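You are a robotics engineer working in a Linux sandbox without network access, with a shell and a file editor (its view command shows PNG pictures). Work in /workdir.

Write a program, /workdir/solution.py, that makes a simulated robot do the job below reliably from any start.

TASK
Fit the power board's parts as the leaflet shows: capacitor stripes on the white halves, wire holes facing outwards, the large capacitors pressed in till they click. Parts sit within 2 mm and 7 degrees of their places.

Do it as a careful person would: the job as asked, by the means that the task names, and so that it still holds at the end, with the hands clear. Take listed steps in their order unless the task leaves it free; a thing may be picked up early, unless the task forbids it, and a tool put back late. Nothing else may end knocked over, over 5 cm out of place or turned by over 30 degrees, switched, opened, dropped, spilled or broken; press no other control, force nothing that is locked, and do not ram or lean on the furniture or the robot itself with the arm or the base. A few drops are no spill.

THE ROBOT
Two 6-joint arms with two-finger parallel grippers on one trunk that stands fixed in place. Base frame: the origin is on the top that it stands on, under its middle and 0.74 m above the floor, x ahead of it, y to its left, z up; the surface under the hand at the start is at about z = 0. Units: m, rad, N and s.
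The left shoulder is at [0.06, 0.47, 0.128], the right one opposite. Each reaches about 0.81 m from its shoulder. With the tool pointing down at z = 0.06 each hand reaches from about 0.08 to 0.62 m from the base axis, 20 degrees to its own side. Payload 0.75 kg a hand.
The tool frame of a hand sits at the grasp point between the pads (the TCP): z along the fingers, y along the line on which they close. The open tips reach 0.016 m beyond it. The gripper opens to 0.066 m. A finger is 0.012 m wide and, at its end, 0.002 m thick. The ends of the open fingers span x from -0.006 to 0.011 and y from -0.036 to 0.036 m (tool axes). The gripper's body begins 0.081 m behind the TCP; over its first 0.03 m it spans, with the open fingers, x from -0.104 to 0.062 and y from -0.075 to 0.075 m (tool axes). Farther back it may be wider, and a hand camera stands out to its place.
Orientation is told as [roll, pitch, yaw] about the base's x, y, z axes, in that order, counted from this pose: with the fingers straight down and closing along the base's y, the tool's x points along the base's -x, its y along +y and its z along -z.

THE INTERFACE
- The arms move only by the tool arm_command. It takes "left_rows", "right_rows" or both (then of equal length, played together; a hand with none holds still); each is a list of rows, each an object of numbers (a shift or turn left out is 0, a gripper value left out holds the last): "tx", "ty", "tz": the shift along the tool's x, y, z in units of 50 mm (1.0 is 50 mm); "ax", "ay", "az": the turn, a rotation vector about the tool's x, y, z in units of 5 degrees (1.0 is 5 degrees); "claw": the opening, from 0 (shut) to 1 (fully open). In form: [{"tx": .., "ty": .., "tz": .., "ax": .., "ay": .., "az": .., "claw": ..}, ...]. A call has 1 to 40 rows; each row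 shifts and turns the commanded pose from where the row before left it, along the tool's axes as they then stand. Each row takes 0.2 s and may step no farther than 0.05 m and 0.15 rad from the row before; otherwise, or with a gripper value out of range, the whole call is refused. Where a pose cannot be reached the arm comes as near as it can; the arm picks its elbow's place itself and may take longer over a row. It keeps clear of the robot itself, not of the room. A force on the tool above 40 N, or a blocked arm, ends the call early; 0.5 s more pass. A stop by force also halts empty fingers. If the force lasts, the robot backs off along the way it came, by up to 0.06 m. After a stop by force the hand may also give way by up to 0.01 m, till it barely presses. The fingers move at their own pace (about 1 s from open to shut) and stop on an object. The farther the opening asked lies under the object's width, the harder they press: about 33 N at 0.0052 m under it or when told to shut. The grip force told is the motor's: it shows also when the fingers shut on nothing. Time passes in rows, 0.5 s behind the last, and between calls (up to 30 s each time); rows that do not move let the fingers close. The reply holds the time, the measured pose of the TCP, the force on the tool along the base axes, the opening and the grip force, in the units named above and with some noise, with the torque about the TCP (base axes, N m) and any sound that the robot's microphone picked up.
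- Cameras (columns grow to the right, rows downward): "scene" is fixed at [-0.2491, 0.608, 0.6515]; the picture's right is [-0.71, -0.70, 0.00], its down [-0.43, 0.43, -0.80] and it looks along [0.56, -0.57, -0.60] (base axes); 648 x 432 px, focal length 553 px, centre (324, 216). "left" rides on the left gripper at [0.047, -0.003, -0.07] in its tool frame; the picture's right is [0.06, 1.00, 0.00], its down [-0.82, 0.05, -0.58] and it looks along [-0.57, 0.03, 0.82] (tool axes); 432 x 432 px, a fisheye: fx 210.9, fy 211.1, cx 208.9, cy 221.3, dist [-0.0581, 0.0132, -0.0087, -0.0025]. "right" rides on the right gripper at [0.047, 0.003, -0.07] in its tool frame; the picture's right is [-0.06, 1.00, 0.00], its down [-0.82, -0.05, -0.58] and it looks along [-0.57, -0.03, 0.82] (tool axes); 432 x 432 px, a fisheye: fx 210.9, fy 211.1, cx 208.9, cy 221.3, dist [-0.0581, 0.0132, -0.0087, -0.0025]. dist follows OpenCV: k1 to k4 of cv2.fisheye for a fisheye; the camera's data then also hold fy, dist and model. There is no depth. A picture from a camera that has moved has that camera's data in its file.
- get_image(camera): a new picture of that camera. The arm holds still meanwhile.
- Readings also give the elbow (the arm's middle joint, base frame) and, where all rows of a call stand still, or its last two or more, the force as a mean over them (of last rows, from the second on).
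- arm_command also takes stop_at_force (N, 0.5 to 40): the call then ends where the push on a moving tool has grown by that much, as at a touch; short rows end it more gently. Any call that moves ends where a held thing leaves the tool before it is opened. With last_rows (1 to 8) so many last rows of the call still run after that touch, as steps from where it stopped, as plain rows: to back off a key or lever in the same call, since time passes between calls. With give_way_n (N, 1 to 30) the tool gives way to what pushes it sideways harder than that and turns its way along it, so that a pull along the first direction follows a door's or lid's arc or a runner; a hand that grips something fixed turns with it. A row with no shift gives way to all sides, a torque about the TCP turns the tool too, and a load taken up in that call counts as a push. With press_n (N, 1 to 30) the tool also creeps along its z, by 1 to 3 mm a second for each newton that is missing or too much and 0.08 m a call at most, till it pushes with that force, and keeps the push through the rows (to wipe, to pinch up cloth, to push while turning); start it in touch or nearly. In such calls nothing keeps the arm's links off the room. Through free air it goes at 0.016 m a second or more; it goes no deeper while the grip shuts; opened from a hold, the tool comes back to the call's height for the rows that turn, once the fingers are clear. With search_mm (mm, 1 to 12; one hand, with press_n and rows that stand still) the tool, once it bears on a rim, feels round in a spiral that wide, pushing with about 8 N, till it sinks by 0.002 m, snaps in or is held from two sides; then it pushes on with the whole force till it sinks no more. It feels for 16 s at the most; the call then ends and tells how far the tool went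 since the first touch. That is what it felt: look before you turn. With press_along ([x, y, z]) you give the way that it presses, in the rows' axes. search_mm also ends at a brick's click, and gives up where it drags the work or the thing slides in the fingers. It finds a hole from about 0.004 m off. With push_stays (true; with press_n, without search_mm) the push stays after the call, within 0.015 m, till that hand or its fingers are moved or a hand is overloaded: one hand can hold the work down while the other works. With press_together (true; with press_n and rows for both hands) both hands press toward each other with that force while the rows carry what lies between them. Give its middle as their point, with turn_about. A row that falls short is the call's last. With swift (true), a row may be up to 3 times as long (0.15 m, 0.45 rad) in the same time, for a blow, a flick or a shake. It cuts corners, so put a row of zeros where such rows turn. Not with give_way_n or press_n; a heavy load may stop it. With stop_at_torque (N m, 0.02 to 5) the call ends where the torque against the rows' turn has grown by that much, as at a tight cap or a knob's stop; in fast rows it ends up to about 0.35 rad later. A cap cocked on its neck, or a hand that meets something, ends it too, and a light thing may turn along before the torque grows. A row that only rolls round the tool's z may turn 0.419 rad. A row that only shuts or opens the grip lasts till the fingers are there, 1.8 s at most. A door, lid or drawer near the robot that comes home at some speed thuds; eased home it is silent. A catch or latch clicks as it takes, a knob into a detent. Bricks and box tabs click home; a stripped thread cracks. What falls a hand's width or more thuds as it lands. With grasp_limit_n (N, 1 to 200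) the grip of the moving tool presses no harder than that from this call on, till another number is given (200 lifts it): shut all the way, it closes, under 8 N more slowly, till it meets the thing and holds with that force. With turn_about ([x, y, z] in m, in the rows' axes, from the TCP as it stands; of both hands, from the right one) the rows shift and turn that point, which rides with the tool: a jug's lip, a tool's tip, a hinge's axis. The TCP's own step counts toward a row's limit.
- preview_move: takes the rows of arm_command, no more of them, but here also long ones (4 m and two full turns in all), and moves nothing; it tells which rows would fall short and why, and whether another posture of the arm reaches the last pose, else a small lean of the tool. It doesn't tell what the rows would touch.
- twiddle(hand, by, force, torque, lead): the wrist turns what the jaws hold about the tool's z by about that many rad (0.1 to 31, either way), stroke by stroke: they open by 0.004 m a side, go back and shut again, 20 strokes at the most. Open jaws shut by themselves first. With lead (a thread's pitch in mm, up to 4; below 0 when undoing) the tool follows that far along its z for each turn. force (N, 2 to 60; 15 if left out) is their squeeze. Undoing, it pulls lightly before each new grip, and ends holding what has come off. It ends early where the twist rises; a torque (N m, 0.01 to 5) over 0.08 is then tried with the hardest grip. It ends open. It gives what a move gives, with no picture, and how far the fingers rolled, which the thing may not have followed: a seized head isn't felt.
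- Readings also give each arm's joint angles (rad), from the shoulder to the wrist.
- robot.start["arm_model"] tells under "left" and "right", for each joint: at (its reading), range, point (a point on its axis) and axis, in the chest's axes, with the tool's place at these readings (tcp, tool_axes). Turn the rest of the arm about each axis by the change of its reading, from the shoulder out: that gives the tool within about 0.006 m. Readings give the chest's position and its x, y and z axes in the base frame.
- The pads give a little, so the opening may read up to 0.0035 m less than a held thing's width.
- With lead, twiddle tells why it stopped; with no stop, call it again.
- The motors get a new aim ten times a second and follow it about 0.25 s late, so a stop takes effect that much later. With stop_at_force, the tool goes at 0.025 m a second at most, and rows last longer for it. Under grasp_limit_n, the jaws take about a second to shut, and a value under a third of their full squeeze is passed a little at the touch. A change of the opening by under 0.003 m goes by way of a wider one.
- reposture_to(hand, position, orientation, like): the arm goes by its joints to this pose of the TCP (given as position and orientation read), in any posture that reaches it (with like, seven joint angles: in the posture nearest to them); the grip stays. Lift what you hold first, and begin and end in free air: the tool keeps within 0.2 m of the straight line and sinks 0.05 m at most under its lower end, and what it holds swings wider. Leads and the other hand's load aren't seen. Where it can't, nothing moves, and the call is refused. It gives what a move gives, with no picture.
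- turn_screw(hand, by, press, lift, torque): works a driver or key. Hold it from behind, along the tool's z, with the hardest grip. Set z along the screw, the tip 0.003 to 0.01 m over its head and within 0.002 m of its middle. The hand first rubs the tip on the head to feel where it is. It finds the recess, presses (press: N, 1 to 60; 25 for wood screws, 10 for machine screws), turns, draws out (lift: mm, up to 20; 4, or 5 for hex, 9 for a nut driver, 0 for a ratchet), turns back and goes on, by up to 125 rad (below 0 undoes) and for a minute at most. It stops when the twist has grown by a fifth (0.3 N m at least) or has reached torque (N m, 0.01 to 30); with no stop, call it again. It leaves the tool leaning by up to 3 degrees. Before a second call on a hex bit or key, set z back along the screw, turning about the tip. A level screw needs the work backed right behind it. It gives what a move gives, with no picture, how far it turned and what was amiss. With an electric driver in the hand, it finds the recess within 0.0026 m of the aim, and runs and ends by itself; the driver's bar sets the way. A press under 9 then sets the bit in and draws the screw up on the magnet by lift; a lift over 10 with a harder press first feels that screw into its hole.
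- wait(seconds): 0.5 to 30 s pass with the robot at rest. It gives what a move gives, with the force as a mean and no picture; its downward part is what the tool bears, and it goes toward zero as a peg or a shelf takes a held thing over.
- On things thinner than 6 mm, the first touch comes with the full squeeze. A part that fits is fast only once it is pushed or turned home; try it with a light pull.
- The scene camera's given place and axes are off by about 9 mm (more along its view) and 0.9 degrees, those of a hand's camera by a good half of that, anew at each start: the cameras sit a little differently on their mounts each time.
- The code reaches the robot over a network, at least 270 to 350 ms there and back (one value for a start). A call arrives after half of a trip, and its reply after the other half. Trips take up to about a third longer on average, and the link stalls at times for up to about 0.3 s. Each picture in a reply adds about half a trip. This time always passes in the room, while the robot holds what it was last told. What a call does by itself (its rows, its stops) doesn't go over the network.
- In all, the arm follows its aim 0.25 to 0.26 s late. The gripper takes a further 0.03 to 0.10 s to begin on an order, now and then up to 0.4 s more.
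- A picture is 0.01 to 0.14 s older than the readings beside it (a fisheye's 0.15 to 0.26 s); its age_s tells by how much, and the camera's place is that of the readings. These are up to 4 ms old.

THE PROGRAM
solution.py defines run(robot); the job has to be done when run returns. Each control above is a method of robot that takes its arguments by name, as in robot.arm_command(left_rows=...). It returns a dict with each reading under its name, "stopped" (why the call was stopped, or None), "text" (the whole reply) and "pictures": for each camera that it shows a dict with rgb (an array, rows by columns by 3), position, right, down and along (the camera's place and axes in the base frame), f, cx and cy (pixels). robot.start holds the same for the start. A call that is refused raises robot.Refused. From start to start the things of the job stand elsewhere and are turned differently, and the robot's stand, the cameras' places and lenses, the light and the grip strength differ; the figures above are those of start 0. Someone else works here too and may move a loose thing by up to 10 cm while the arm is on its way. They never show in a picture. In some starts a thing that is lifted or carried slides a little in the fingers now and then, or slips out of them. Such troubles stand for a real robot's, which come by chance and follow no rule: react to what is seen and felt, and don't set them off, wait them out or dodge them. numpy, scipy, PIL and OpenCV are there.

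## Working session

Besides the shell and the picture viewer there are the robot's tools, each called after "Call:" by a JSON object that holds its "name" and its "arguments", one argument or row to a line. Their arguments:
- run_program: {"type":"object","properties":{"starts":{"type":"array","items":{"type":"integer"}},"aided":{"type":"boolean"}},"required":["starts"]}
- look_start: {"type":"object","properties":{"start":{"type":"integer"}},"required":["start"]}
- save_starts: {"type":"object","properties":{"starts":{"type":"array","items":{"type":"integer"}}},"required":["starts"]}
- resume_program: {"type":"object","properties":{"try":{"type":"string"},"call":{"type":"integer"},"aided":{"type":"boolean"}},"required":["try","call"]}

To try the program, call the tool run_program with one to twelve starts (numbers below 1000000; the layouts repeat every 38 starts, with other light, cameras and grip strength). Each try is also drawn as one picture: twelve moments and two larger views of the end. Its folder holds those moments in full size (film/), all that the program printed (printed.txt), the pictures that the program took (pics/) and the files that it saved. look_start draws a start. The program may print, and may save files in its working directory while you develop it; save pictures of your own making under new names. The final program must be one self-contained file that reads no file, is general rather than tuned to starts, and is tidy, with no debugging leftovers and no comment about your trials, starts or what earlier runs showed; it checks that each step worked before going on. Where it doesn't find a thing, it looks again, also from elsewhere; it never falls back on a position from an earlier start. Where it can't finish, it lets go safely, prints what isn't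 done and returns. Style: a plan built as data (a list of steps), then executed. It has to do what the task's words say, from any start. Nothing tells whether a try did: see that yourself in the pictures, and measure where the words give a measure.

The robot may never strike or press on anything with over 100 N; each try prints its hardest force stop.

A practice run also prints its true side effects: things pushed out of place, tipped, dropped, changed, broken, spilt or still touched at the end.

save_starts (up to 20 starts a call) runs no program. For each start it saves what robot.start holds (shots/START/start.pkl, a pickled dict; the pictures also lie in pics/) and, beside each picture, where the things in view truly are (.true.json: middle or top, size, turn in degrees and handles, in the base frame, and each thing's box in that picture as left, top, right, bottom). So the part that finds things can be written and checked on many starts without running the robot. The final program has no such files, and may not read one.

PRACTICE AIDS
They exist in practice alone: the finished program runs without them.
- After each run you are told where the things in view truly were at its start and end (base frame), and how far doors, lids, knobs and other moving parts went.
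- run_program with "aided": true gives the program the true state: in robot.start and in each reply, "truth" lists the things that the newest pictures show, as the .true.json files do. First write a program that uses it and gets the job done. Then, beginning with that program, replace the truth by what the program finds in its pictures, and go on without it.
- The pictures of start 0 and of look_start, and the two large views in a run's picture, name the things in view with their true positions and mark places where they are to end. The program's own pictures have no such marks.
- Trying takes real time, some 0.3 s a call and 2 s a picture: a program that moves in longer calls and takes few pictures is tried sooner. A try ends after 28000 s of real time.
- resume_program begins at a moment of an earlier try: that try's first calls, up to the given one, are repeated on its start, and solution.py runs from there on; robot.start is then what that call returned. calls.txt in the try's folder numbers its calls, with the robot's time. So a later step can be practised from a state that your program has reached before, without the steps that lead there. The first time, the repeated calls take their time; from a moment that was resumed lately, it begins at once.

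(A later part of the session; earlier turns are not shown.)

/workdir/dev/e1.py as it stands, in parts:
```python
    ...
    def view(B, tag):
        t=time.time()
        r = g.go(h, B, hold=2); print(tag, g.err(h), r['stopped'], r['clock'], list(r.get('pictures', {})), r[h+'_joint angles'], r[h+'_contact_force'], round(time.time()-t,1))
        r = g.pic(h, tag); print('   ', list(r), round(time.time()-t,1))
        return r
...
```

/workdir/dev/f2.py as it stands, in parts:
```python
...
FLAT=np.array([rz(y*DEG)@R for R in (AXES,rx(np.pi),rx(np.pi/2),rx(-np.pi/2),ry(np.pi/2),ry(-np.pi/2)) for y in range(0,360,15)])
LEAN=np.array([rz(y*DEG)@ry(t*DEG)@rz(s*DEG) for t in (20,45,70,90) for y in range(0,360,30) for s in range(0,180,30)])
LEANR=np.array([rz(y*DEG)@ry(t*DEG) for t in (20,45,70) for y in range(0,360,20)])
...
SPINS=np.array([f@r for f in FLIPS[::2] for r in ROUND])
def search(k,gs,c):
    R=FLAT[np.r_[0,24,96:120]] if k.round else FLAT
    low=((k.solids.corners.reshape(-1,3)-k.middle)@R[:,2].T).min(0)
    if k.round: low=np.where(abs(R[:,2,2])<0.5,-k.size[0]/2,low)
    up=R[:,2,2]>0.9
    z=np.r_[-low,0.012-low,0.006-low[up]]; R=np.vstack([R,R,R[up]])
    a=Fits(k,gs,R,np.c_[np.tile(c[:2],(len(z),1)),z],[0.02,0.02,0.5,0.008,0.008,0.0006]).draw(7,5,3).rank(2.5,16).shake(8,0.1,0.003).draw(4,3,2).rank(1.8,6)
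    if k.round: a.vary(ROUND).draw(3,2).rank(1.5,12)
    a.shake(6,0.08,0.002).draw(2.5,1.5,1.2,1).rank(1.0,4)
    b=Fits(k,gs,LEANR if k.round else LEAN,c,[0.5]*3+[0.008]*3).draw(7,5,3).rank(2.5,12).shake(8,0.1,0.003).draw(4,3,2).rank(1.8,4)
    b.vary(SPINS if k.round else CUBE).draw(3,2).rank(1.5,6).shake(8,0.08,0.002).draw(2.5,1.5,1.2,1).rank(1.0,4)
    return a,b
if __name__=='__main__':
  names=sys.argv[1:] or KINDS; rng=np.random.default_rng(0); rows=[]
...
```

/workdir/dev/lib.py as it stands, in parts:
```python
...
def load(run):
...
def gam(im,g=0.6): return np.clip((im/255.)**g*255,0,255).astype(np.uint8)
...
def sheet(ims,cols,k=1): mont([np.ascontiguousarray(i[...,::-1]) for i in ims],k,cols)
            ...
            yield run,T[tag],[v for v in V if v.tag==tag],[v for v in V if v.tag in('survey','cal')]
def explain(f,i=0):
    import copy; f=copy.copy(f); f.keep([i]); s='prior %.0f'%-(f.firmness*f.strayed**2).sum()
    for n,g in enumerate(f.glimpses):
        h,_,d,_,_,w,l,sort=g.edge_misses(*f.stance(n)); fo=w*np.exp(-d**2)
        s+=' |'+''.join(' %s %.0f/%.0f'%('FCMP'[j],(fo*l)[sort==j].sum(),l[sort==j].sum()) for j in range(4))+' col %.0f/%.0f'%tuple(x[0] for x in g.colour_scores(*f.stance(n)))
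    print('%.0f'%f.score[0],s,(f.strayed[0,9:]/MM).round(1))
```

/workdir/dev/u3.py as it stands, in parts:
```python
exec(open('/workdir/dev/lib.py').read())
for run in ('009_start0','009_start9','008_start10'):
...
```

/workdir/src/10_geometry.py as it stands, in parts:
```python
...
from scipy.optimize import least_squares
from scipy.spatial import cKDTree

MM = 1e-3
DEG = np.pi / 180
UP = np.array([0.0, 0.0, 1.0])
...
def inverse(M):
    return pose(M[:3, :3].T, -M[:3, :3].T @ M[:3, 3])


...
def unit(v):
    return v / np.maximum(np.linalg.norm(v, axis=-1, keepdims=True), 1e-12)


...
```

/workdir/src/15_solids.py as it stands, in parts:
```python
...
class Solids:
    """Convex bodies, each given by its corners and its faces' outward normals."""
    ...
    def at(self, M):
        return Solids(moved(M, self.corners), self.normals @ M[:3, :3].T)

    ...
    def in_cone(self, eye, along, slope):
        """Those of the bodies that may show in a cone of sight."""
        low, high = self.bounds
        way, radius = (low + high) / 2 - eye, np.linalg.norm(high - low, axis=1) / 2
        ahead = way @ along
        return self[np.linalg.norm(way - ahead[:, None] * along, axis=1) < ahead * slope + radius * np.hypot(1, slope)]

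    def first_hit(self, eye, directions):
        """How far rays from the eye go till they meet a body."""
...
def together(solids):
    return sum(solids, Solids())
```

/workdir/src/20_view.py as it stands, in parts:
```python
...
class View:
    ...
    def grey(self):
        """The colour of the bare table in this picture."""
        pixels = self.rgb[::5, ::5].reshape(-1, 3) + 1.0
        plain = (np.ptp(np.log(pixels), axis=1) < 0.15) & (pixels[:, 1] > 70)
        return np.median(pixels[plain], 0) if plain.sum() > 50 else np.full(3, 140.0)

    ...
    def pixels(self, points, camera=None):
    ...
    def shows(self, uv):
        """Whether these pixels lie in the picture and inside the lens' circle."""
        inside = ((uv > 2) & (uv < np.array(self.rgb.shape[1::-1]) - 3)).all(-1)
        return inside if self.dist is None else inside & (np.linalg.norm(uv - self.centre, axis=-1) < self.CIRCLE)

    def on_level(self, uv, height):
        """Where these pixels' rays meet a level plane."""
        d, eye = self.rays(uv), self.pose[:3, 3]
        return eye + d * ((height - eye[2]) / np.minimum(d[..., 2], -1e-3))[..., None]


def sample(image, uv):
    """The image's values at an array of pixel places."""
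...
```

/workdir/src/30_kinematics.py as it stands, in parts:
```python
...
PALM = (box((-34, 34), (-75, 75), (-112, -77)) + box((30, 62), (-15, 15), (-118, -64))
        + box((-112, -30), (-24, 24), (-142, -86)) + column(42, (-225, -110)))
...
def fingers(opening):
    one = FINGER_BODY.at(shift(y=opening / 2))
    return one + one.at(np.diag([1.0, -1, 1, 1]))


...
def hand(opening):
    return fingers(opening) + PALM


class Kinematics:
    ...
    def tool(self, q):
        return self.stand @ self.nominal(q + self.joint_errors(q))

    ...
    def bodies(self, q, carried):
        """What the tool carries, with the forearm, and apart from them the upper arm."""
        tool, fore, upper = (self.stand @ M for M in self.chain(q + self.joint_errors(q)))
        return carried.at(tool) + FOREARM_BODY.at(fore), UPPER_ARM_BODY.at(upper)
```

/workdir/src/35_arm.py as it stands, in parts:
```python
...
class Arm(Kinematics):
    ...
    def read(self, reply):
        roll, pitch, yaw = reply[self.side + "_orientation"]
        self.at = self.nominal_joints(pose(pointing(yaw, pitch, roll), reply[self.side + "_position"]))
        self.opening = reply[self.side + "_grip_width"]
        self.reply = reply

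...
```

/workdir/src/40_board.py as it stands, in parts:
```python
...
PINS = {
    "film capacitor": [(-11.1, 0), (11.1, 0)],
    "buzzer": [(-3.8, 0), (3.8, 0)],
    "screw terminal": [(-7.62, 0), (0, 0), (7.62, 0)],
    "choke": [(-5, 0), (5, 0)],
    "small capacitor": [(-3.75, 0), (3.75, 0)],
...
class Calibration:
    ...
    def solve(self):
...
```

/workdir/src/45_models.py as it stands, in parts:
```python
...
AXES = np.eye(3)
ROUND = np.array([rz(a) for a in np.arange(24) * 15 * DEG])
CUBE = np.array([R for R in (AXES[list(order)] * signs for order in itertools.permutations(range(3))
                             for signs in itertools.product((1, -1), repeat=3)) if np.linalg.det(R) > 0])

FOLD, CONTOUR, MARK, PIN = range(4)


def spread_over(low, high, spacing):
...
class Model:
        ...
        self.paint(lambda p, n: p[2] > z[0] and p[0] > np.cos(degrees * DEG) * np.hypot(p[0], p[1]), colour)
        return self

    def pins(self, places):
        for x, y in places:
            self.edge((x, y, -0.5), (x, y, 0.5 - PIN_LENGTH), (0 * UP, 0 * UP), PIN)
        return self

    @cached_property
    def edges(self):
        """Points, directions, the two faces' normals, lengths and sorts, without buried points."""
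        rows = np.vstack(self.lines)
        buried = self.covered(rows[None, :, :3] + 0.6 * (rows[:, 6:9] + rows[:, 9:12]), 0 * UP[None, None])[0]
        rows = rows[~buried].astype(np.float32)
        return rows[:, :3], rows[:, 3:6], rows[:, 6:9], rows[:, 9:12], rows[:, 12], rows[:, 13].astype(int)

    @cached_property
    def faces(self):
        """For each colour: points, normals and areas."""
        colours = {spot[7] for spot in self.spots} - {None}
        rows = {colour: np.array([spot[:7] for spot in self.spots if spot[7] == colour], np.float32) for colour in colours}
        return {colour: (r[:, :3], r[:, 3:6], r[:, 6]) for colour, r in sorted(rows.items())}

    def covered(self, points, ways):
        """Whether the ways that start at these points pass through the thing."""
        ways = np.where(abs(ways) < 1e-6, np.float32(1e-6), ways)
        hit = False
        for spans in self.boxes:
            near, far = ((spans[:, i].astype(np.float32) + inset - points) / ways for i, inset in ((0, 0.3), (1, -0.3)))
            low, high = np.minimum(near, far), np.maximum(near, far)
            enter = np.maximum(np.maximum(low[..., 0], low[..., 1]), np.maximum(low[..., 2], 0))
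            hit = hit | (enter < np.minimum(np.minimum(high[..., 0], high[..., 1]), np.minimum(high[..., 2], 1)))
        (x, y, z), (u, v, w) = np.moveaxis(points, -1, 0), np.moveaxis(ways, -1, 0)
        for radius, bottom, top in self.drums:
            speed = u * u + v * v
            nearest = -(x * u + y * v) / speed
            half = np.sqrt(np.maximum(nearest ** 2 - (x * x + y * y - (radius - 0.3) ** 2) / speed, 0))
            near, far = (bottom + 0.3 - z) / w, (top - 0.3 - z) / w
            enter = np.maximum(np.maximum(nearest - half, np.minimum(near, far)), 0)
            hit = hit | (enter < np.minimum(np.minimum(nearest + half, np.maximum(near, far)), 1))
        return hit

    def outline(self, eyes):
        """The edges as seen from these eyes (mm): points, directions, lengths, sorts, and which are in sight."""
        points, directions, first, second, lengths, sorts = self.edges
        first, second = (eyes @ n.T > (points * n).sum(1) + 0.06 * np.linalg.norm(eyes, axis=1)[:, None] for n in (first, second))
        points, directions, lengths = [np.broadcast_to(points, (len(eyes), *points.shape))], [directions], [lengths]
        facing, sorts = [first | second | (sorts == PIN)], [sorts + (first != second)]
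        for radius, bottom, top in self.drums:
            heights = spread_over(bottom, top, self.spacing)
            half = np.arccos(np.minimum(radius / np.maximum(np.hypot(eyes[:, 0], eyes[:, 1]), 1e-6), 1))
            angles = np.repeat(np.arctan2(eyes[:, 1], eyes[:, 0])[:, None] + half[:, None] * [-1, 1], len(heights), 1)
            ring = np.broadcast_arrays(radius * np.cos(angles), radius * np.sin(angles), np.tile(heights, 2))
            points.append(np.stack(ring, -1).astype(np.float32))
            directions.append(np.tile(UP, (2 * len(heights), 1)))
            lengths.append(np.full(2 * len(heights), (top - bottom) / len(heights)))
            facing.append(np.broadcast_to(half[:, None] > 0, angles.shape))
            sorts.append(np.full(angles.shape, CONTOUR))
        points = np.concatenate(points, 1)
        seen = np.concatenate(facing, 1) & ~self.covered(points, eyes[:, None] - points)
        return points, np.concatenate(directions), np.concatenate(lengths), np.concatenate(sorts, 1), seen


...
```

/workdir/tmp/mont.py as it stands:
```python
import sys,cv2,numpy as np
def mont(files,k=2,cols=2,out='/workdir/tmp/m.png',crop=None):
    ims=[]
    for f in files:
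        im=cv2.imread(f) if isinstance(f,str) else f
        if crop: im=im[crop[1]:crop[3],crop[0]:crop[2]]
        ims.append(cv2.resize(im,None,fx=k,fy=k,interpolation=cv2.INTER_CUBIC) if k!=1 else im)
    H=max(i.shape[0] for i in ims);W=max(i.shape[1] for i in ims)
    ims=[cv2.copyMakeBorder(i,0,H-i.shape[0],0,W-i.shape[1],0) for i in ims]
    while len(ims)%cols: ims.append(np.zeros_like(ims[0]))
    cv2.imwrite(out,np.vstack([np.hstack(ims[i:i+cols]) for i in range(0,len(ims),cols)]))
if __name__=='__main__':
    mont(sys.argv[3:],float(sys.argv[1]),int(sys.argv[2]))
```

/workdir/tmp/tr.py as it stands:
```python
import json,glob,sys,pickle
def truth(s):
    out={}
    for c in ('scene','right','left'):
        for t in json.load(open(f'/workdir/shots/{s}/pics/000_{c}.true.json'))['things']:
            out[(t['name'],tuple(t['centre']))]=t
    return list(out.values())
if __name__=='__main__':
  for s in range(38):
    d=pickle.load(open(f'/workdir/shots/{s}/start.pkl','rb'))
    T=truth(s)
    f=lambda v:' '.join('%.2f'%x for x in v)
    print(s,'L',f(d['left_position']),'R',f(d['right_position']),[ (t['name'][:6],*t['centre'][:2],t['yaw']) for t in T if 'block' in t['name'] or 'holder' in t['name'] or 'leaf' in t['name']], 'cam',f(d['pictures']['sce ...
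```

View /workdir/tmp/m.png

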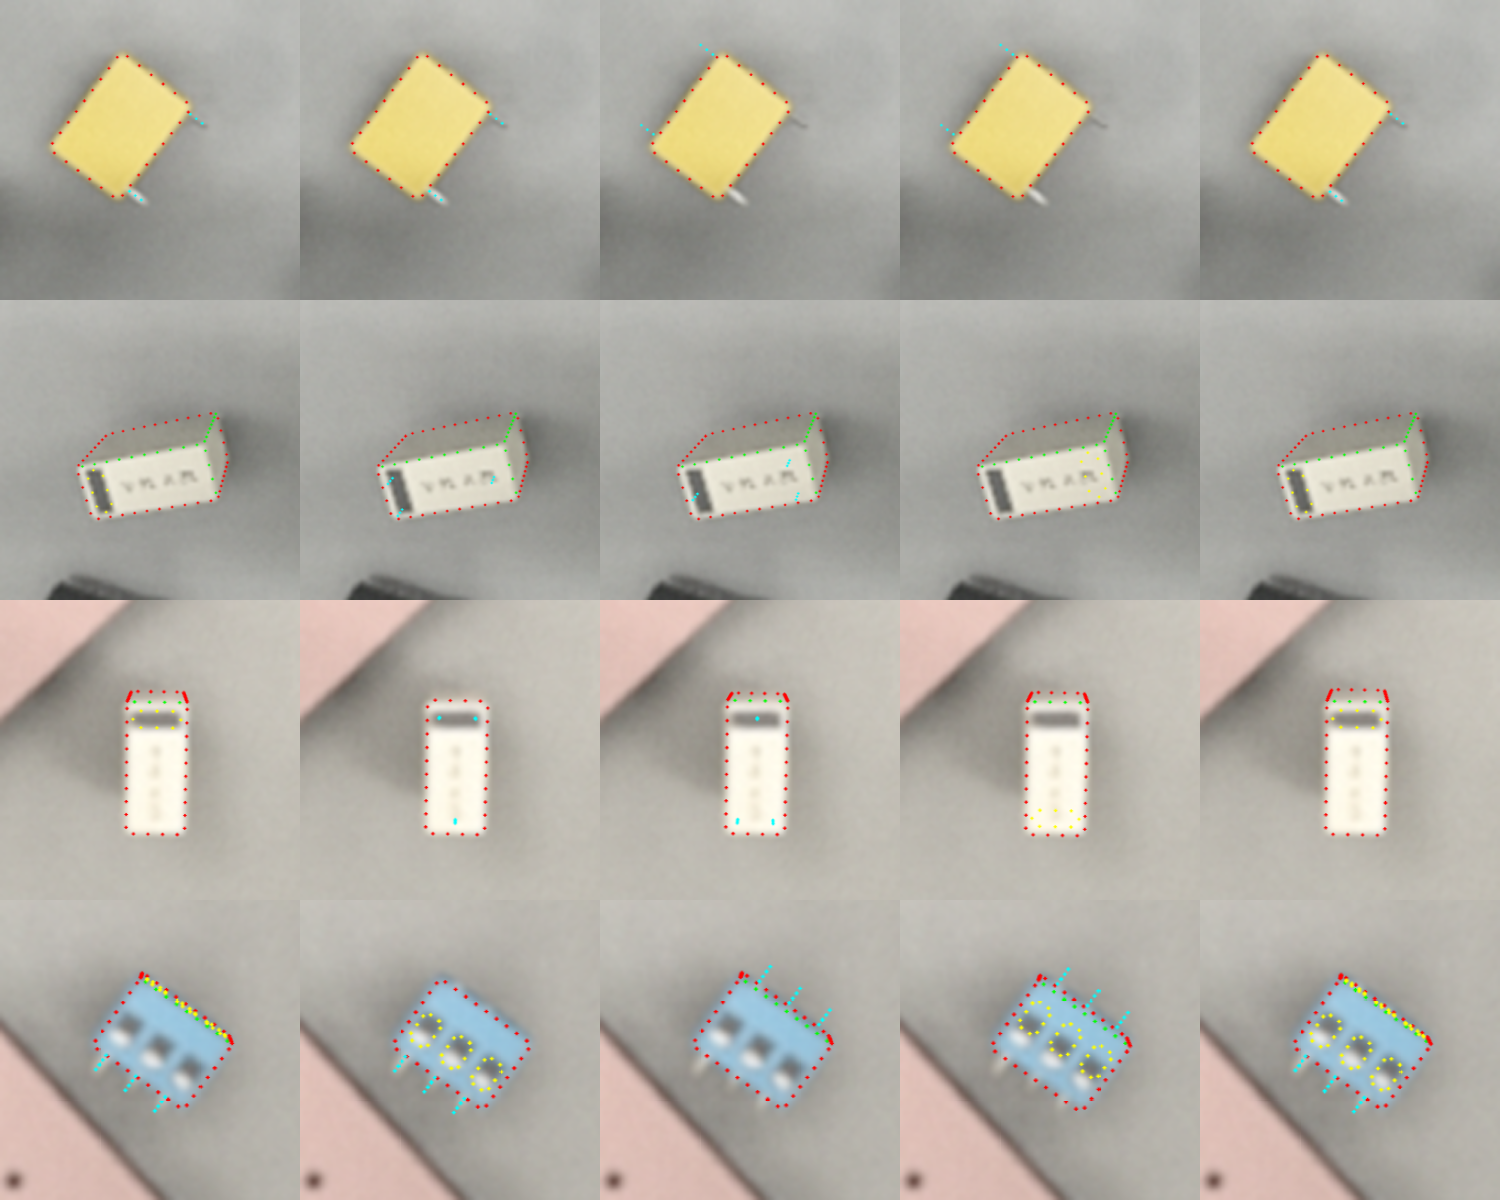

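```bash
cd /workdir; python - <<'E'
p='src/45_models.py'; s=open(p).read()
a=s.index("    @cached_property\n    def faces"); b=s.index("    def covered(")
s=s[:a]+'''    @cached_property
    def faces(self):
        """The surfaces' points, normals, areas and colour numbers, without buried points."""
        rows = np.array([spot[:7] + [list(COLOURS).index(spot[7])] for spot in self.spots if spot[7]], np.float32)
        rows = rows[~self.covered(rows[:, :3] + 0.6 * rows[:, 3:6], 0 * UP)]
        return rows[:, :3], rows[:, 3:6], rows[:, 6], rows[:, 7].astype(int)

'''+s[b:]
s=s.replace("buried = self.covered(rows[None, :, :3] + 0.6 * (rows[:, 6:9] + rows[:, 9:12]), 0 * UP[None, None])[0]\n        rows = rows[~buried].astype(np.float32)","rows = rows[~self.covered(rows[:, :3] + 0.6 * (rows[:, 6:9] + rows[:, 9:12]), 0 * UP)].astype(np.float32)")
s=s.replace('''        first, second = (eyes @ n.T > (points * n).sum(1) + 0.06 * np.linalg.norm(eyes, axis=1)[:, None] for n in (first, second))
''','''        grazing = np.linalg.norm(eyes, axis=1)[:, None] * np.where(sorts == MARK, 0.22, 0.06)
        first, second = (eyes @ n.T > (points * n).sum(1) + grazing for n in (first, second))
''')
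f=open('src/47_fit.py').read()
a=f.index("# Each colour beside"); b=f.index("DIRECTIONS = 8")
colours=f[a:b]
s=s.replace("FOLD, CONTOUR, MARK, PIN = range(4)\n","FOLD, CONTOUR, MARK, PIN = range(4)\n\n"+colours).replace("> 0])\n\n\nFOLD","> 0])\nFOLD")
open(p,'w').write(s)
E
cat > src/47_fit.py <<'E'


# ---------------------------------------------------------------- fitting models to pictures

DIRECTIONS = 8
TELLING = np.array([telling for _, _, telling in COLOURS.values()])


def tints(rgb, grey):
    """Log brightness, log red/green and log blue/green beside the table's grey."""
    red, green, blue = np.moveaxis(np.log((rgb + np.float32(10)) / (grey + 10).astype(np.float32)), -1, 0)
    return np.stack([(red + green + blue) / 3, red - green, blue - green], -1)


def likeness(tint, colour):
    """How well each pixel matches a colour, from 0 to 1."""
    mean, scatter = np.array(COLOURS[colour][:2], np.float32)
    away = (((tint - mean) / scatter) ** 2).sum(-1)
    return 1 / (1 + away * away * away / 20)


def turns(vectors):
    """The rotation matrices of many rotation vectors."""
    angle = np.maximum(np.linalg.norm(vectors, axis=-1), 1e-9)[:, None, None]
    K = np.cross(AXES, vectors[:, None]) / angle
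    return AXES + np.sin(angle) * K + (1 - np.cos(angle)) * K @ K


def slopes(image):
    return cv2.Scharr(image, -1, 1, 0) / 32, cv2.Scharr(image, -1, 0, 1) / 32


def crests(strength, across, level, least, allowed=True):
    """Where a strength peaks across its line: x, y, the normal, and a weight from 0 to 1."""
    least = np.maximum(least * level, 2.2 * np.percentile(strength, 30))
    y, x = np.nonzero((strength > least) & allowed)
    normal = np.c_[np.cos(across[y, x]), np.sin(across[y, x])]
    places, peak = np.c_[x, y], strength[y, x]
    before, after = sample(strength, places - normal), sample(strength, places + normal)
    places = places + normal * ((before - after) / np.minimum(before - 2 * peak + after, -1e-9) / 2)[:, None]
    return np.c_[places, normal, peak ** 2 / (peak ** 2 + (1.5 * least[y, x]) ** 2)][(peak >= before) & (peak > after)]


def edges_and_lines(rgb):
    """A picture's edge points and the points of its thin lines, as crests tells them."""
    level = cv2.GaussianBlur(rgb.mean(-1), (0, 0), 2) + 30
    gx, gy = slopes(cv2.GaussianBlur(rgb, (0, 0), 0.9))
    xx, xy, yy = ((a * b).mean(-1) for a, b in ((gx, gx), (gx, gy), (gy, gy)))
    edges = crests(np.sqrt((xx + yy + np.hypot(xx - yy, 2 * xy)) / 2), np.arctan2(2 * xy, xx - yy) / 2, level, 0.01)
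    gx, gy = slopes(cv2.GaussianBlur(rgb.mean(-1), (0, 0), 1.1))
    (xx, xy), (_, yy) = slopes(gx), slopes(gy)
    bend = (abs(xx + yy) + np.hypot(xx - yy, 2 * xy)) / 2
    across = np.arctan2(2 * xy, xx - yy) / 2 + np.pi / 2 * (xx + yy < 0)
    return edges, crests(bend, across, level, 0.003, np.hypot(gx, gy) < 1.3 * bend)


class Glimpse:
    """The piece of a picture around one place, redrawn without the lens' bend, with its features and colours.

    All is told in one frame: that of the room, or that of a tool. The picture may have slid
    by about `slide`. If it is `swayed`, its camera shares an unknown shift with other glimpses.
    """

    def __init__(self, view, centre, radius, blockers, slide, frame=np.eye(4), swayed=False):
        camera = inverse(frame) @ view.pose
        self.eye, self.sway, self.slide = camera[:3, 3], swayed * frame[:3, :3].T, slide
        self.distance = np.linalg.norm(centre - self.eye)
        along = (centre - self.eye) / self.distance
        right = unit(np.cross(camera[:3, 1], along))
        self.axes = np.stack([right, np.cross(along, right), along], 1)
        self.focal = 1.25 * view.focal[0]
        self.half = int(min(self.focal * radius / self.distance, 170))
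        grid = np.arange(-self.half, self.half + 1) / self.focal
        rays = unit(np.stack(np.broadcast_arrays(grid, grid[:, None], 1.0), -1)) @ self.axes.T
        uv = view.pixels(self.eye + rays, camera).astype(np.float32)
        self.rgb = cv2.remap(view.rgb.astype(np.float32), uv, None, cv2.INTER_CUBIC).clip(0, 255)
        tint = tints(cv2.GaussianBlur(self.rgb, (0, 0), 0.8), view.grey)
        self.matches = np.stack([likeness(tint, colour) * (1 + telling) - 1 for colour, (_, _, telling) in COLOURS.items()])
        coarse = rays[::3, ::3]
        depth = blockers.in_cone(self.eye, along, 1.5 * self.half / self.focal).first_hit(self.eye, coarse.reshape(-1, 3))
        depth = np.minimum(depth.reshape(coarse.shape[:2]), 9) * view.shows(uv[::3, ::3])
        depth[[0, -1]] = depth[:, [0, -1]] = 0
        self.depth = cv2.erode(depth, np.ones((2, 2)), anchor=(0, 0)) / MM
        edges, lines = edges_and_lines(self.rgb)
        self.features = np.vstack([[[1e4, 1e4, 1, 0, 0]], edges, lines]).astype(np.float32)
        self.nearest = np.stack(self._lookups(edges, 1) + self._lookups(lines, 1 + len(edges)))

    def _lookups(self, features, first):
        """For each direction and pixel, the number of the nearest feature that runs about that way."""
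        size, maps = 2 * self.half + 1, []
        x, y = np.rint(features[:, :2]).clip(0, size - 1).astype(int).T
        for angle in np.arange(DIRECTIONS) * np.pi / DIRECTIONS:
            chosen = np.nonzero(abs(features[:, 2:4] @ [np.cos(angle), np.sin(angle)]) > np.cos(27 * DEG))[0]
            numbers = np.zeros((size, size), np.int32)
            numbers[y[chosen], x[chosen]] = chosen + first
            labels = cv2.distanceTransformWithLabels((numbers == 0).astype(np.uint8), cv2.DIST_L2, 3,
                                                     labelType=cv2.DIST_LABEL_PIXEL)[1]
            maps.append(np.r_[0, numbers[numbers > 0]].astype(np.int32)[labels])
        return maps

    def closeness(self, reach):
        """For each direction and pixel, how near and strong a feature is, from 0 to 1."""
        x, y, _, _, weight = self.features.T
        steps = np.arange(2 * self.half + 1, dtype=np.float32)
        squared = (x[self.nearest] - steps) ** 2 + (y[self.nearest] - steps[:, None]) ** 2
        return weight[self.nearest] / (1 + squared / reach ** 2) ** 2

    def project(self, X):
        """The pixels of points in the view's axes (mm), and whether nothing blocks them."""
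        uv = X[..., :2] * (self.focal / np.maximum(X[..., 2:], 1)) + self.half
        cells = uv.clip(0, 2 * self.half).astype(int) // 3
        return uv, self.depth[cells[..., 1], cells[..., 0]] > np.sqrt((X * X).sum(-1)) - 1.5

    def edge_points(self, model, R, eyes):
        """The edge points in sight, for the model's turns into this view and the eye's places in the model's
        frame: the guess's number, the place, the pixel, the normal, the lookup, the length and the sort."""
        points, directions, lengths, sorts, seen = model.outline(eyes)
        X = (points - eyes[:, None]) @ R.transpose(0, 2, 1)
        uv, free = self.project(X)
        h, n = np.nonzero(seen & free)
        X, T, sorts = X[h, n], (directions.astype(np.float32) @ R.transpose(0, 2, 1))[h, n], sorts[h, n]
        run = T[:, :2] - X[:, :2] / X[:, 2:] * T[:, 2:]
        short = np.hypot(run[:, 0], run[:, 1]) + 1e-6
        normal = np.c_[-run[:, 1], run[:, 0]] / short[:, None]
        sector = np.rint(np.arctan2(normal[:, 1], normal[:, 0]) * DIRECTIONS / np.pi).astype(int) % DIRECTIONS
        return h, X, uv[h, n], normal, sector + DIRECTIONS * (sorts == PIN), lengths[n] * short * self.focal / X[:, 2], sorts

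    def pair(self, uv, normal, lookup):
        """Pairs edge points with features: the miss across the edge, the whole distance, and a weight."""
        x, y = np.rint(uv).astype(int).T
        feature = self.features[self.nearest[lookup, y, x]]
        way = feature[:, :2] - uv
        miss = (way * normal).sum(1)
        distance = np.maximum(abs(miss), np.hypot(way[:, 0], way[:, 1]) - 0.8)
        return miss, distance, feature[:, 4] * (normal * feature[:, 2:4]).sum(1) ** 8

    def surface_points(self, model, R, eyes):
        """The surface points in sight: the guess's number, the pixel, the colour and the area."""
        points, normals, areas, colours = model.faces
        facing = eyes @ normals.T - (points * normals).sum(1)
        h, n = np.nonzero(facing > 0)
        ways = eyes[h] - points[n]
        X = -np.einsum("pij,pj->pi", R[h], ways)
        uv, free = self.project(X)
        free &= ~model.covered(points[n], ways)
        h, n = h[free], n[free]
        return h, uv[free], colours[n], areas[n] * facing[h, n] * self.focal ** 2 / X[free, 2] ** 3


def sums(h, values, count):
    """Adds up the rows of values that belong to each guess."""
    return csr_array((np.ones(len(h), np.float32), (h, np.arange(len(h)))), (count, len(h))) @ values


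class Fits:
    """Many guesses at one part's pose, which are drawn towards the edges in some glimpses.

    A guess has these unknowns: a turn and a shift, the cameras' common sway, and each picture's slide.
    """

    AREA_WORTH = 0.12
    PULL = np.array([0.5, 1.0, 1.0, 1.5])
    WORTH = np.array([0.8, 1.0, 1.5, 3.0])
    EXPECTED = np.array([0.25, 0.4, 0.35, 0.15])

    def __init__(self, kind, glimpses, R, centre, doubt, sway=3 * MM):
        """Doubt tells how far the turns about and the shifts along the frame's axes may be off."""
        self.kind, self.glimpses, self.R = kind, glimpses, np.array(R, float).reshape(-1, 3, 3)
        count = len(self.R)
        others = np.r_[[sway] * 3, np.repeat([glimpse.slide for glimpse in glimpses], 2)]
        self.firmness = np.c_[np.broadcast_to(doubt, (count, 6)), np.tile(others, (count, 1))] ** -2.0
        self.centre, self.strayed = np.broadcast_to(centre, (count, 3)).copy(), np.zeros_like(self.firmness)
        self.bonus, self.score, self.share = np.zeros((3, count))

    def keep(self, index):
        for name in ("R", "centre", "firmness", "strayed", "bonus", "score", "share"):
            setattr(self, name, getattr(self, name)[index])
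        return self

    def vary(self, changes):
        """Replaces each guess by copies of it that are turned in their own axes."""
        count = len(self.R)
        self.keep(np.repeat(np.arange(count), len(changes)))
        self.R = self.R @ np.tile(changes, (count, 1, 1))
        return self

    def shake(self, copies, angle, distance):
        """Replaces each guess by itself and by copies that are a little off, as far as the doubts allow."""
        count = len(self.R)
        self.keep(np.repeat(np.arange(count), copies))
        spread = np.minimum(np.repeat([angle, distance], 3), self.firmness[:, :6] ** -0.5)
        steps = np.random.default_rng(0).normal(size=spread.shape) * spread * (np.arange(count * copies) % copies > 0)[:, None]
        self.strayed[:, 9:] *= ~steps.any(1)[:, None]
        return self._move(np.c_[steps, 0 * self.strayed[:, 6:]])

    def _move(self, steps):
        self.R, self.centre, self.strayed = turns(steps[:, :3]) @ self.R, self.centre + steps[:, 3:6], self.strayed + steps
        return self

    def pose(self, i=0):
        return pose(self.R[i], self.centre[i] - self.R[i] @ self.kind.middle)

    def stance(self, number):
        """The guesses as one glimpse sees them: model, turns and the eye's places in the model's frame (mm)."""
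        glimpse, slid = self.glimpses[number], self.strayed[:, 9 + 2 * number:11 + 2 * number]
        way = glimpse.eye + self.strayed[:, 6:9] @ glimpse.sway.T - slid @ glimpse.axes[:, :2].T - self.centre
        eyes = (np.einsum("hij,hi->hj", self.R, way) + self.kind.middle) / MM
        return self.kind.model, (glimpse.axes.T @ self.R).astype(np.float32), eyes.astype(np.float32)

    def scan(self, shifts, count):
        """Moves each guess by the one of these shifts that suits it best, and keeps that many guesses."""
        guesses = len(self.R)
        score = self.bonus[:, None] - ((self.strayed[:, None, 3:6] + shifts) ** 2 * self.firmness[:, None, 3:6]).sum(-1)
        for number, glimpse in enumerate(self.glimpses):
            slid = np.rint(shifts @ glimpse.axes[:, :2] * glimpse.focal / glimpse.distance).astype(int)
            rim = abs(slid).max() + 1
            maps = np.concatenate([glimpse.closeness(4.0 * 0.14 / glimpse.distance), glimpse.matches])
            maps = np.pad(maps, ((0, 0), (rim, rim), (rim, rim)))
            steps = np.array([1, maps.shape[2]])
            h, _, uv, _, lookup, length, sort = glimpse.edge_points(*self.stance(number))
            g, spots, colour, area = glimpse.surface_points(*self.stance(number))
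            score -= sums(h, length * (self.WORTH * self.EXPECTED)[sort], guesses)[:, None]
            places = (np.rint(np.vstack([uv, spots])).astype(int) + rim) @ steps + np.r_[lookup, colour + 2 * DIRECTIONS] * maps[0].size
            worth = np.r_[length * self.WORTH[sort], area * self.AREA_WORTH].astype(np.float32)
            table = csr_array((worth, (np.r_[h, g], places)), (guesses, maps.size))
            score += np.stack([table @ np.roll(maps.ravel(), -step) for step in slid @ steps], 1)
        steps = np.zeros_like(self.strayed)
        steps[:, 3:6] = shifts[score.argmax(1)]
        return self._move(steps).keep(np.argsort(-score.max(1))[:count])

    def draw(self, *reaches):
        """One step for each reach: the distance in pixels up to which a feature pulls."""
        count, size = self.strayed.shape
        damping = np.diag(np.r_[[0.25] * 3, [0.006] * (size - 3)] ** -2.0)
        for reach in reaches:
            A, b = self.firmness[:, :, None] * np.eye(size), -self.firmness * self.strayed
            for number, glimpse in enumerate(self.glimpses):
                model, R, eyes = self.stance(number)
                h, X, uv, normal, lookup, length, sort = glimpse.edge_points(model, R, eyes)
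                miss, distance, weight = glimpse.pair(uv, normal, lookup)
                slope = np.c_[normal, -(normal * X[:, :2]).sum(1) / X[:, 2]] * (glimpse.focal / X[:, 2:] / MM)
                lever = X * MM - np.einsum("hij,hj->hi", R, self.kind.middle - eyes * MM)[h]
                push, twist = slope @ glimpse.axes.T, np.cross(lever, slope) @ glimpse.axes.T
                weight = weight * length * self.PULL[sort] / (1 + (distance / reach) ** 2) ** 2
                rows = np.zeros((count, np.bincount(h, minlength=1).max() + 1, 12))
                rows[h, np.arange(len(h)) - np.searchsorted(h, h)] = (
                    np.c_[twist, push, -push @ glimpse.sway, slope[:, :2], miss] * (np.sqrt(weight / 6) / max(reach / 2, 0.6))[:, None])
                product, used = rows.transpose(0, 2, 1) @ rows, np.r_[:9, 9 + 2 * number:11 + 2 * number]
                A[:, used[:, None], used] += product[:, :11, :11]
                b[:, used] += product[:, :11, 11]
            self._move(np.linalg.solve(A + damping, b[..., None])[..., 0])
        return self

    def rank(self, reach, count):
        """Scores the guesses and keeps that many of the best, leaving out those that are alike."""
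        score, most = self.bonus - (self.firmness * self.strayed ** 2).sum(1), 1e-6
        for number, glimpse in enumerate(self.glimpses):
            h, _, uv, normal, lookup, length, sort = glimpse.edge_points(*self.stance(number))
            _, distance, weight = glimpse.pair(uv, normal, lookup)
            found, length = weight * np.exp(-(distance / reach) ** 2), length * self.WORTH[sort]
            score = score + np.bincount(h, length * (found - self.EXPECTED[sort]), len(score))
            most = most + np.bincount(h, length * (1 - self.EXPECTED[sort]), len(score))
            h, uv, colour, area = glimpse.surface_points(*self.stance(number))
            x, y = np.rint(uv).astype(int).T
            score = score + self.AREA_WORTH * np.bincount(h, area * glimpse.matches[colour, y, x], len(score))
            most = most + self.AREA_WORTH * np.bincount(h, area * TELLING[colour], len(score))
        self.score, self.share, kept = score, score / most, []
        for i in np.argsort(-score):
            turned, away = np.einsum("hij,ij->h", self.R[kept], self.R[i]), abs(self.centre[kept] - self.centre[i])
            if not ((turned > 2.98) & (away.max(1, initial=0) < 0.002)).any():
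                kept.append(i)
            if len(kept) == count:
                break
        return self.keep(kept)
E
python - <<'E'
p='/workdir/src/47_fit.py'; s=open(p).read()
a=s.index("def sums("); b=s.index("class Fits:")
s=s[:a]+s[b:]
s=s.replace("score -= sums(h, length * (self.WORTH * self.EXPECTED)[sort], guesses)[:, None]","score -= np.bincount(h, length * (self.WORTH * self.EXPECTED)[sort], guesses)[:, None]")
open(p,'w').write(s)
p='/workdir/src/10_geometry.py'; s=open(p).read()
s=s.replace("from scipy.spatial import","from scipy.sparse import csr_array\nfrom scipy.spatial import")
open(p,'w').write(s)
p='/workdir/dev/lib.py'; s=open(p).read()
s=s[:s.index("def explain")]+'''def explain(f,i=0):
    import copy; f=copy.copy(f); f.keep([i]); s='prior %.0f'%-(f.firmness*f.strayed**2).sum()
    for n,g in enumerate(f.glimpses):
        h,_,uv,nr,lk,l,sort=g.edge_points(*f.stance(n)); _,d,w=g.pair(uv,nr,lk); fo=w*np.exp(-d**2)
        h,uv,c,a=g.surface_points(*f.stance(n)); x,y=np.rint(uv).astype(int).T
        s+=' |'+''.join(' %s %.0f/%.0f'%('FCMP'[j],(fo*l)[sort==j].sum(),l[sort==j].sum()) for j in range(4))+' col %.0f/%.0f'%((a*g.matches[c,y,x]).sum(),(a*TELLING[c]).sum())
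    print('%.0f'%f.score[0],s,(f.strayed[0,9:]/MM).round(1))
'''
open(p,'w').write(s)
p='/workdir/dev/f2.py'; s=open(p).read()
a=s.index("def search"); b=s.index("if __name__")
s=s[:a]+'''def lowest(k,R):
    low=((k.solids.corners.reshape(-1,3)-k.middle)@R[:,2].T).min(0)
    return np.where(abs(R[:,2,2])<0.05,-k.size[0]/2,low) if k.round else low
def grid(n,step): return np.array([(x,y,0) for x in range(-n,n+1) for y in range(-n,n+1) if np.hypot(x,y)<n+0.5])*step
def search(k,gs,c):
    R=FLAT[np.r_[0,24,96:120]] if k.round else FLAT
    low=lowest(k,R); up=R[:,2,2]>0.9
    z=np.r_[-low,0.012-low,0.006-low[up]]; R=np.vstack([R,R,R[up]])
    a=Fits(k,gs,R,np.c_[np.tile(c[:2],(len(z),1)),z],[0.02,0.02,0.5,0.008,0.008,0.0007]).scan(grid(5,0.002),40).draw(3,2).scan(grid(3,0.0015),40).draw(2,1.5).rank(1.5,8)
    if k.round: a.vary(ROUND).draw(3,2).rank(1.5,12)
    a.shake(4,0.08,0.0015).draw(2,1.5,1.2,1).rank(1.0,4)
    R=LEANR if k.round else LEAN
    b=Fits(k,gs,R,np.c_[np.tile(c[:2],(len(R),1)),-lowest(k,R)],[0.5]*3+[0.008,0.008,0.003]).scan(grid(5,0.002),40).draw(5,3,2).scan(grid(3,0.0015),40).draw(3,2).rank(1.8,4)
    b.vary(SPINS if k.round else CUBE).draw(3,2).rank(1.5,6).shake(6,0.08,0.002).draw(2.5,1.5,1.2,1).rank(1.0,4)
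    return a,b
'''+s[b:]
open(p,'w').write(s)
E
cd dev; time python f2.py
```

```text
0 22 buzzer [0.066, -0.088, 0.01] 103.0 0 | e [-21.2   8.    9.3] tilt 90 dy 0 flat [-127. -127. -135. -160.] [-157. -165. -174. -174.] -0.35
1 22 power relay [0.479, -0.282, 0.018] -118.0 17 | e [ 2.9 -1.5  1.8] tilt 0 dy 1 flat [294. 245. 213. 167.] [275. 242. 187. 177.] 0.62
2 4 large capacitor [0.462, 0.387, 0.013] 36.0 90 | e [ 4.6 -5.5 -0.5] tilt 90 dy -1 flat [389. 382. 370. 344.] [422. 379. 369. 333.] 0.52
3 4 heat sink [0.274, -0.236, 0.028] 6.0 0 | e [-0.9  0.4  6. ] tilt 179 dy 180 flat [487. 464. 390. 368.] [221. 212. 196. 187.] 0.33
4 36 power relay [0.441, 0.257, 0.016] -135.0 0 | e [-0.9  3.4 -0.2] tilt 0 dy 1 flat [488. 291. 290. 251.] [486. 255. 255. 255.] 0.83
bad 5 of 111 time 0.5464165566216215
film capacitor [0.45 0.69 0.7  0.83]
buzzer [-0.35  0.45  0.49  0.69]
screw terminal [0.42 0.44 0.44 0.77]
choke [0.48 0.49 0.49 0.62]
small capacitor [0.39 0.41 0.49 0.7 ]
power relay [0.44 0.47 0.53 0.83]
transformer [0.52 0.64 0.64 0.68]
heat sink [0.29 0.33 0.38 0.57]
large capacitor [0.43 0.48 0.49 0.64]
real	1m1.933s
user	1m0.805s
sys	0m0.975s
```

View /workdir/tmp/m.png

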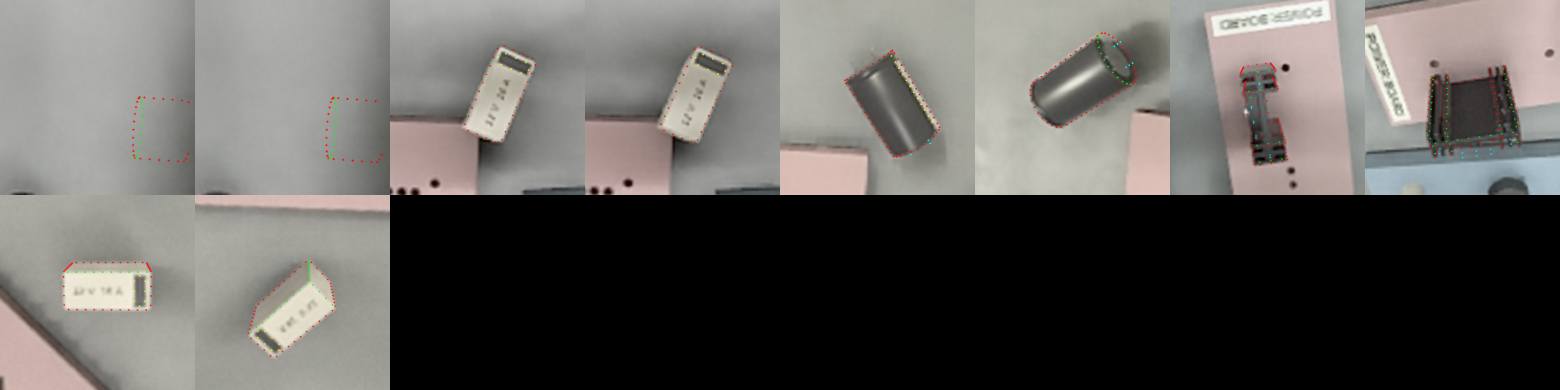

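```bash
cd /workdir/dev
cat > v7.py <<'E'
from lib import *
for s in range(0,38,3):
    T=truth(s); print(s,[(t['name'][:14],*t['centre'],t['yaw'],t['size']) for t in T if t['name'] not in PINS and (max(t['size'])>0.1)])
L,K,V=load('016_start25')
print({t['name']:(t['centre'],t['size'],t['yaw']) for v in V for t in v.truth or [] if max(t['size'])>0.1})
ims=[v.rgb for v in V if v.tag=='survey' and v.on_level(np.array([208.,130]),0)[0]>0.42]
sheet([gam(i,0.8) for i in ims[:6]],3)
E
python v7.py
```

```text
0 [('power board ho', 0.275, -0.02, 0.014, -90.0, [0.24, 0.144, 0.028]), ('wide parts blo', 0.332, 0.258, 0.006, -90.0, [0.205, 0.245, 0.012])]
3 [('power board ho', 0.275, -0.02, 0.014, -90.0, [0.24, 0.144, 0.028]), ('narrow parts b', 0.325, -0.215, 0.006, -90.0, [0.06, 0.23, 0.012])]
6 [('power board ho', 0.275, -0.07, 0.014, -90.0, [0.24, 0.144, 0.028]), ('leaflet', 0.588, 0.011, 0.133, -89.0, [0.42, 0.193, 0.265])]
9 [('power board ho', 0.275, -0.02, 0.014, -90.0, [0.24, 0.144, 0.028]), ('wide parts blo', 0.332, 0.258, 0.006, -90.0, [0.205, 0.245, 0.012])]
12 [('leaflet', 0.539, -0.51, 0.133, -90.0, [0.42, 0.193, 0.265])]
15 [('power board ho', 0.275, -0.02, 0.014, -90.0, [0.24, 0.144, 0.028]), ('narrow parts b', 0.325, -0.215, 0.006, -90.0, [0.06, 0.23, 0.012]), ('wide parts blo', 0.332, 0.258, 0.006, -90.0, [0.205, 0.245, 0.012])]
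18 [('power board ho', 0.275, -0.02, 0.014, -90.0, [0.24, 0.144, 0.028]), ('narrow parts b', 0.325, -0.215, 0.006, -90.0, [0.06, 0.23, 0.012])]
21 [('power board ho', 0.275, -0.07, 0.014, -90.0, [0.24, 0.144, 0.028]), ('wide parts blo', 0.333, 0.207, 0.006, -90.0, [0.205, 0.245, 0.012])]
24 [('power board ho', 0.225, -0.07, 0.014, -90.0, [0.24, 0.144, 0.028]), ('leaflet', 0.559, -0.06, 0.133, -92.0, [0.42, 0.193, 0.265])]
27 []
30 [('wide parts blo', 0.332, 0.258, 0.006, -90.0, [0.205, 0.245, 0.012]), ('power board ho', 0.275, -0.02, 0.014, -90.0, [0.24, 0.144, 0.028])]
33 []
36 []
{'power board holder': ([0.275, -0.02, 0.014], [0.24, 0.144, 0.028], -90.0), 'leaflet': ([0.598, 0.036, 0.133], [0.42, 0.193, 0.265], -89.0), 'wide parts block': ([0.333, 0.257, 0.006], [0.205, 0.245, 0.012], -90.0), 'narrow parts block': ([0.325, -0.215, 0.006], [0.06, 0.23, 0.012], -90.0)}
```

View /workdir/tmp/m.png

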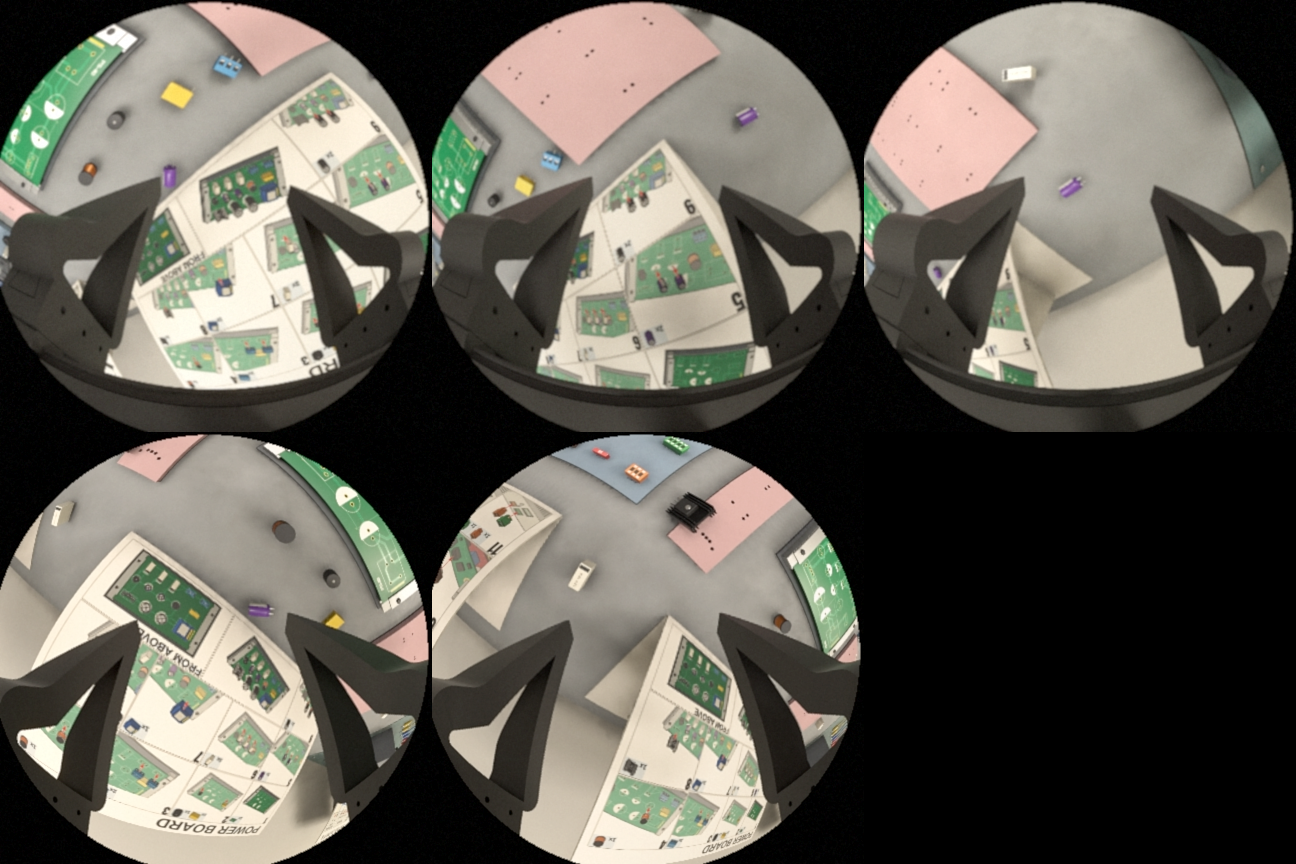

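```bash
cd /workdir/dev; cat > v8.py <<'E'
from lib import *
N={}
for s in range(38):
    for t in truth(s):
        if t['name'] not in PINS: N.setdefault(t['name'],[]).append((*t['centre'],t['yaw'],*t['size']))
for run in (7,11,21,22,23,25,4,36):
    L,K,V=load(f'016_start{run}')
    for t in {t['name']+str(t['centre'][1]<-0.4):t for v in V for t in v.truth or []}.values():
        if t['name'] not in PINS: N.setdefault(t['name'],[]).append((*t['centre'],t['yaw'],*t['size']))
for n,v in N.items(): v=np.array(v); print(n,len(v),v.min(0),v.max(0)[:4])
print(np.unique(np.array(N['leaflet'])[:,[0,1,3]],axis=0))
E
python v8.py
```

```text
power board holder 32 [  0.225  -0.07    0.014 -90.      0.24    0.144   0.028] [  0.275   0.08    0.014 -90.   ]
wide parts block 20 [  0.282   0.207   0.006 -91.      0.205   0.245   0.012] [  0.348   0.282   0.006 -87.   ]
clock module 14 [  0.359  -0.461   0.017 -90.      0.024   0.014   0.018] [  0.409  -0.361   0.017 -90.   ]
leaflet 16 [  0.539  -0.51    0.133 -92.      0.42    0.193   0.265] [  0.617   0.136   0.133 -88.   ]
control knob 9 [  0.351  -0.387   0.022 -90.      0.022   0.022   0.016] [  0.351  -0.387   0.022 -90.   ]
narrow parts block 19 [  0.228  -0.285   0.006 -95.      0.06    0.23    0.012] [  0.356  -0.118   0.006 -84.   ]
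blade fuse 9 [  0.359  -0.413   0.017 -90.      0.019   0.005   0.019] [  0.409  -0.363   0.017 -90.   ]
spacer 12 [  0.185  -0.413   0.025 -90.      0.014   0.014   0.022] [  0.293  -0.315   0.025 -90.   ]
terminal plug 8 [  0.301  -0.365   0.017 -90.      0.019   0.013   0.026] [  0.409  -0.315   0.017 -90.   ]
thumb nut 7 [  0.243  -0.411   0.021 -90.      0.024   0.024   0.013] [  0.293  -0.315   0.021 -90.   ]
[[  0.539  -0.51  -90.   ]
 [  0.548  -0.068 -92.   ]
 [  0.554  -0.025 -88.   ]
 [  0.559  -0.06  -92.   ]
 [  0.588   0.011 -89.   ]
 [  0.589  -0.51  -90.   ]
 [  0.598   0.014 -88.   ]
 [  0.598   0.036 -89.   ]
 [  0.603  -0.052 -89.   ]
 [  0.604  -0.006 -91.   ]
 [  0.604   0.136 -91.   ]
 [  0.605   0.025 -89.   ]
 [  0.611   0.024 -91.   ]
 [  0.612  -0.026 -89.   ]
 [  0.617  -0.017 -90.   ]]
```

```bash
cd /workdir/dev; cat >> lib.py <<'E'
def blockers_of(v):
    if v.arm is None: return Solids()
    B=(fingers(round(v.opening,3))+PALM[[0,2,3]]).at(v.arm.tool(v.joints))
    for h,(M,o,q) in (v.hands or {}).items():
        if h!=v.name: B=B+together(v.others[h].bodies(q,hand(round(o,3))))
    return B
_load=load
def load(run):
    L,K,V=_load(run)
    for v in V: v.others=K; v.blockers=blockers_of(v)
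    return L,K,V
E
cat > s1.py <<'E'
from lib import *
STEP=0.0025
XS,YS=np.arange(-0.1,0.72,STEP),np.arange(-0.6,0.62,STEP)
def usable(v):
    uv=np.stack(np.meshgrid(*(np.arange(0,n,4)+1.5 for n in v.rgb.shape[1::-1])),-1)
    free=np.isinf(v.blockers.first_hit(v.pose[:3,3],v.rays(uv).reshape(-1,3))).reshape(uv.shape[:2])&v.shows(uv)
    return cv2.resize(cv2.erode(free.astype(np.float32),np.ones((5,5))),v.rgb.shape[1::-1])
ims=[]
for run in (25,7):
    L,K,V=load(f'016_start{run}'); V=[v for v in V if v.tag in('cal','survey')]; t0=time.process_time()
    for z in (0.0,0.014):
        g=np.stack(np.broadcast_arrays(XS[:,None],YS,z),-1); S=0;W=1e-9
        for v in V:
            uv=v.pixels(g); way=g-v.pose[:3,3]; d=np.linalg.norm(way,axis=-1); w=sample(usable(v),uv)*(way[...,2]/d)**4/d**2*(d<0.42)
            S=S+w[...,None]*sample(v.rgb.astype(np.float32),uv)/v.grey*130; W=W+w
        ims.append((S/W[...,None]).clip(0,255).astype(np.uint8)[::-1,::-1])
    print(time.process_time()-t0)
    print([np.median(tints(ims[-1][::-1,::-1][int((x+.1)/STEP)-5:int((x+.1)/STEP)+5,int((y+.6)/STEP)-3:int((y+.6)/STEP)+3].reshape(-1,3),np.full(3,130)),0) for x,y in ((0.33,-0.33),(0.33,0.26),(0.52,0.24))])
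sheet(ims,2,1.6)
E
python s1.py
```

```text
4.6739231100000005
[array([ 0.086, -0.097,  0.099], dtype=float32), array([0.207, 0.216, 0.   ], dtype=float32), array([ 0.273,  0.022, -0.052], dtype=float32)]
4.5820425899999995
[array([ 0.064, -0.14 ,  0.115], dtype=float32), array([0.21 , 0.212, 0.012], dtype=float32), array([-0.353, -0.01 ,  0.01 ], dtype=float32)]
```

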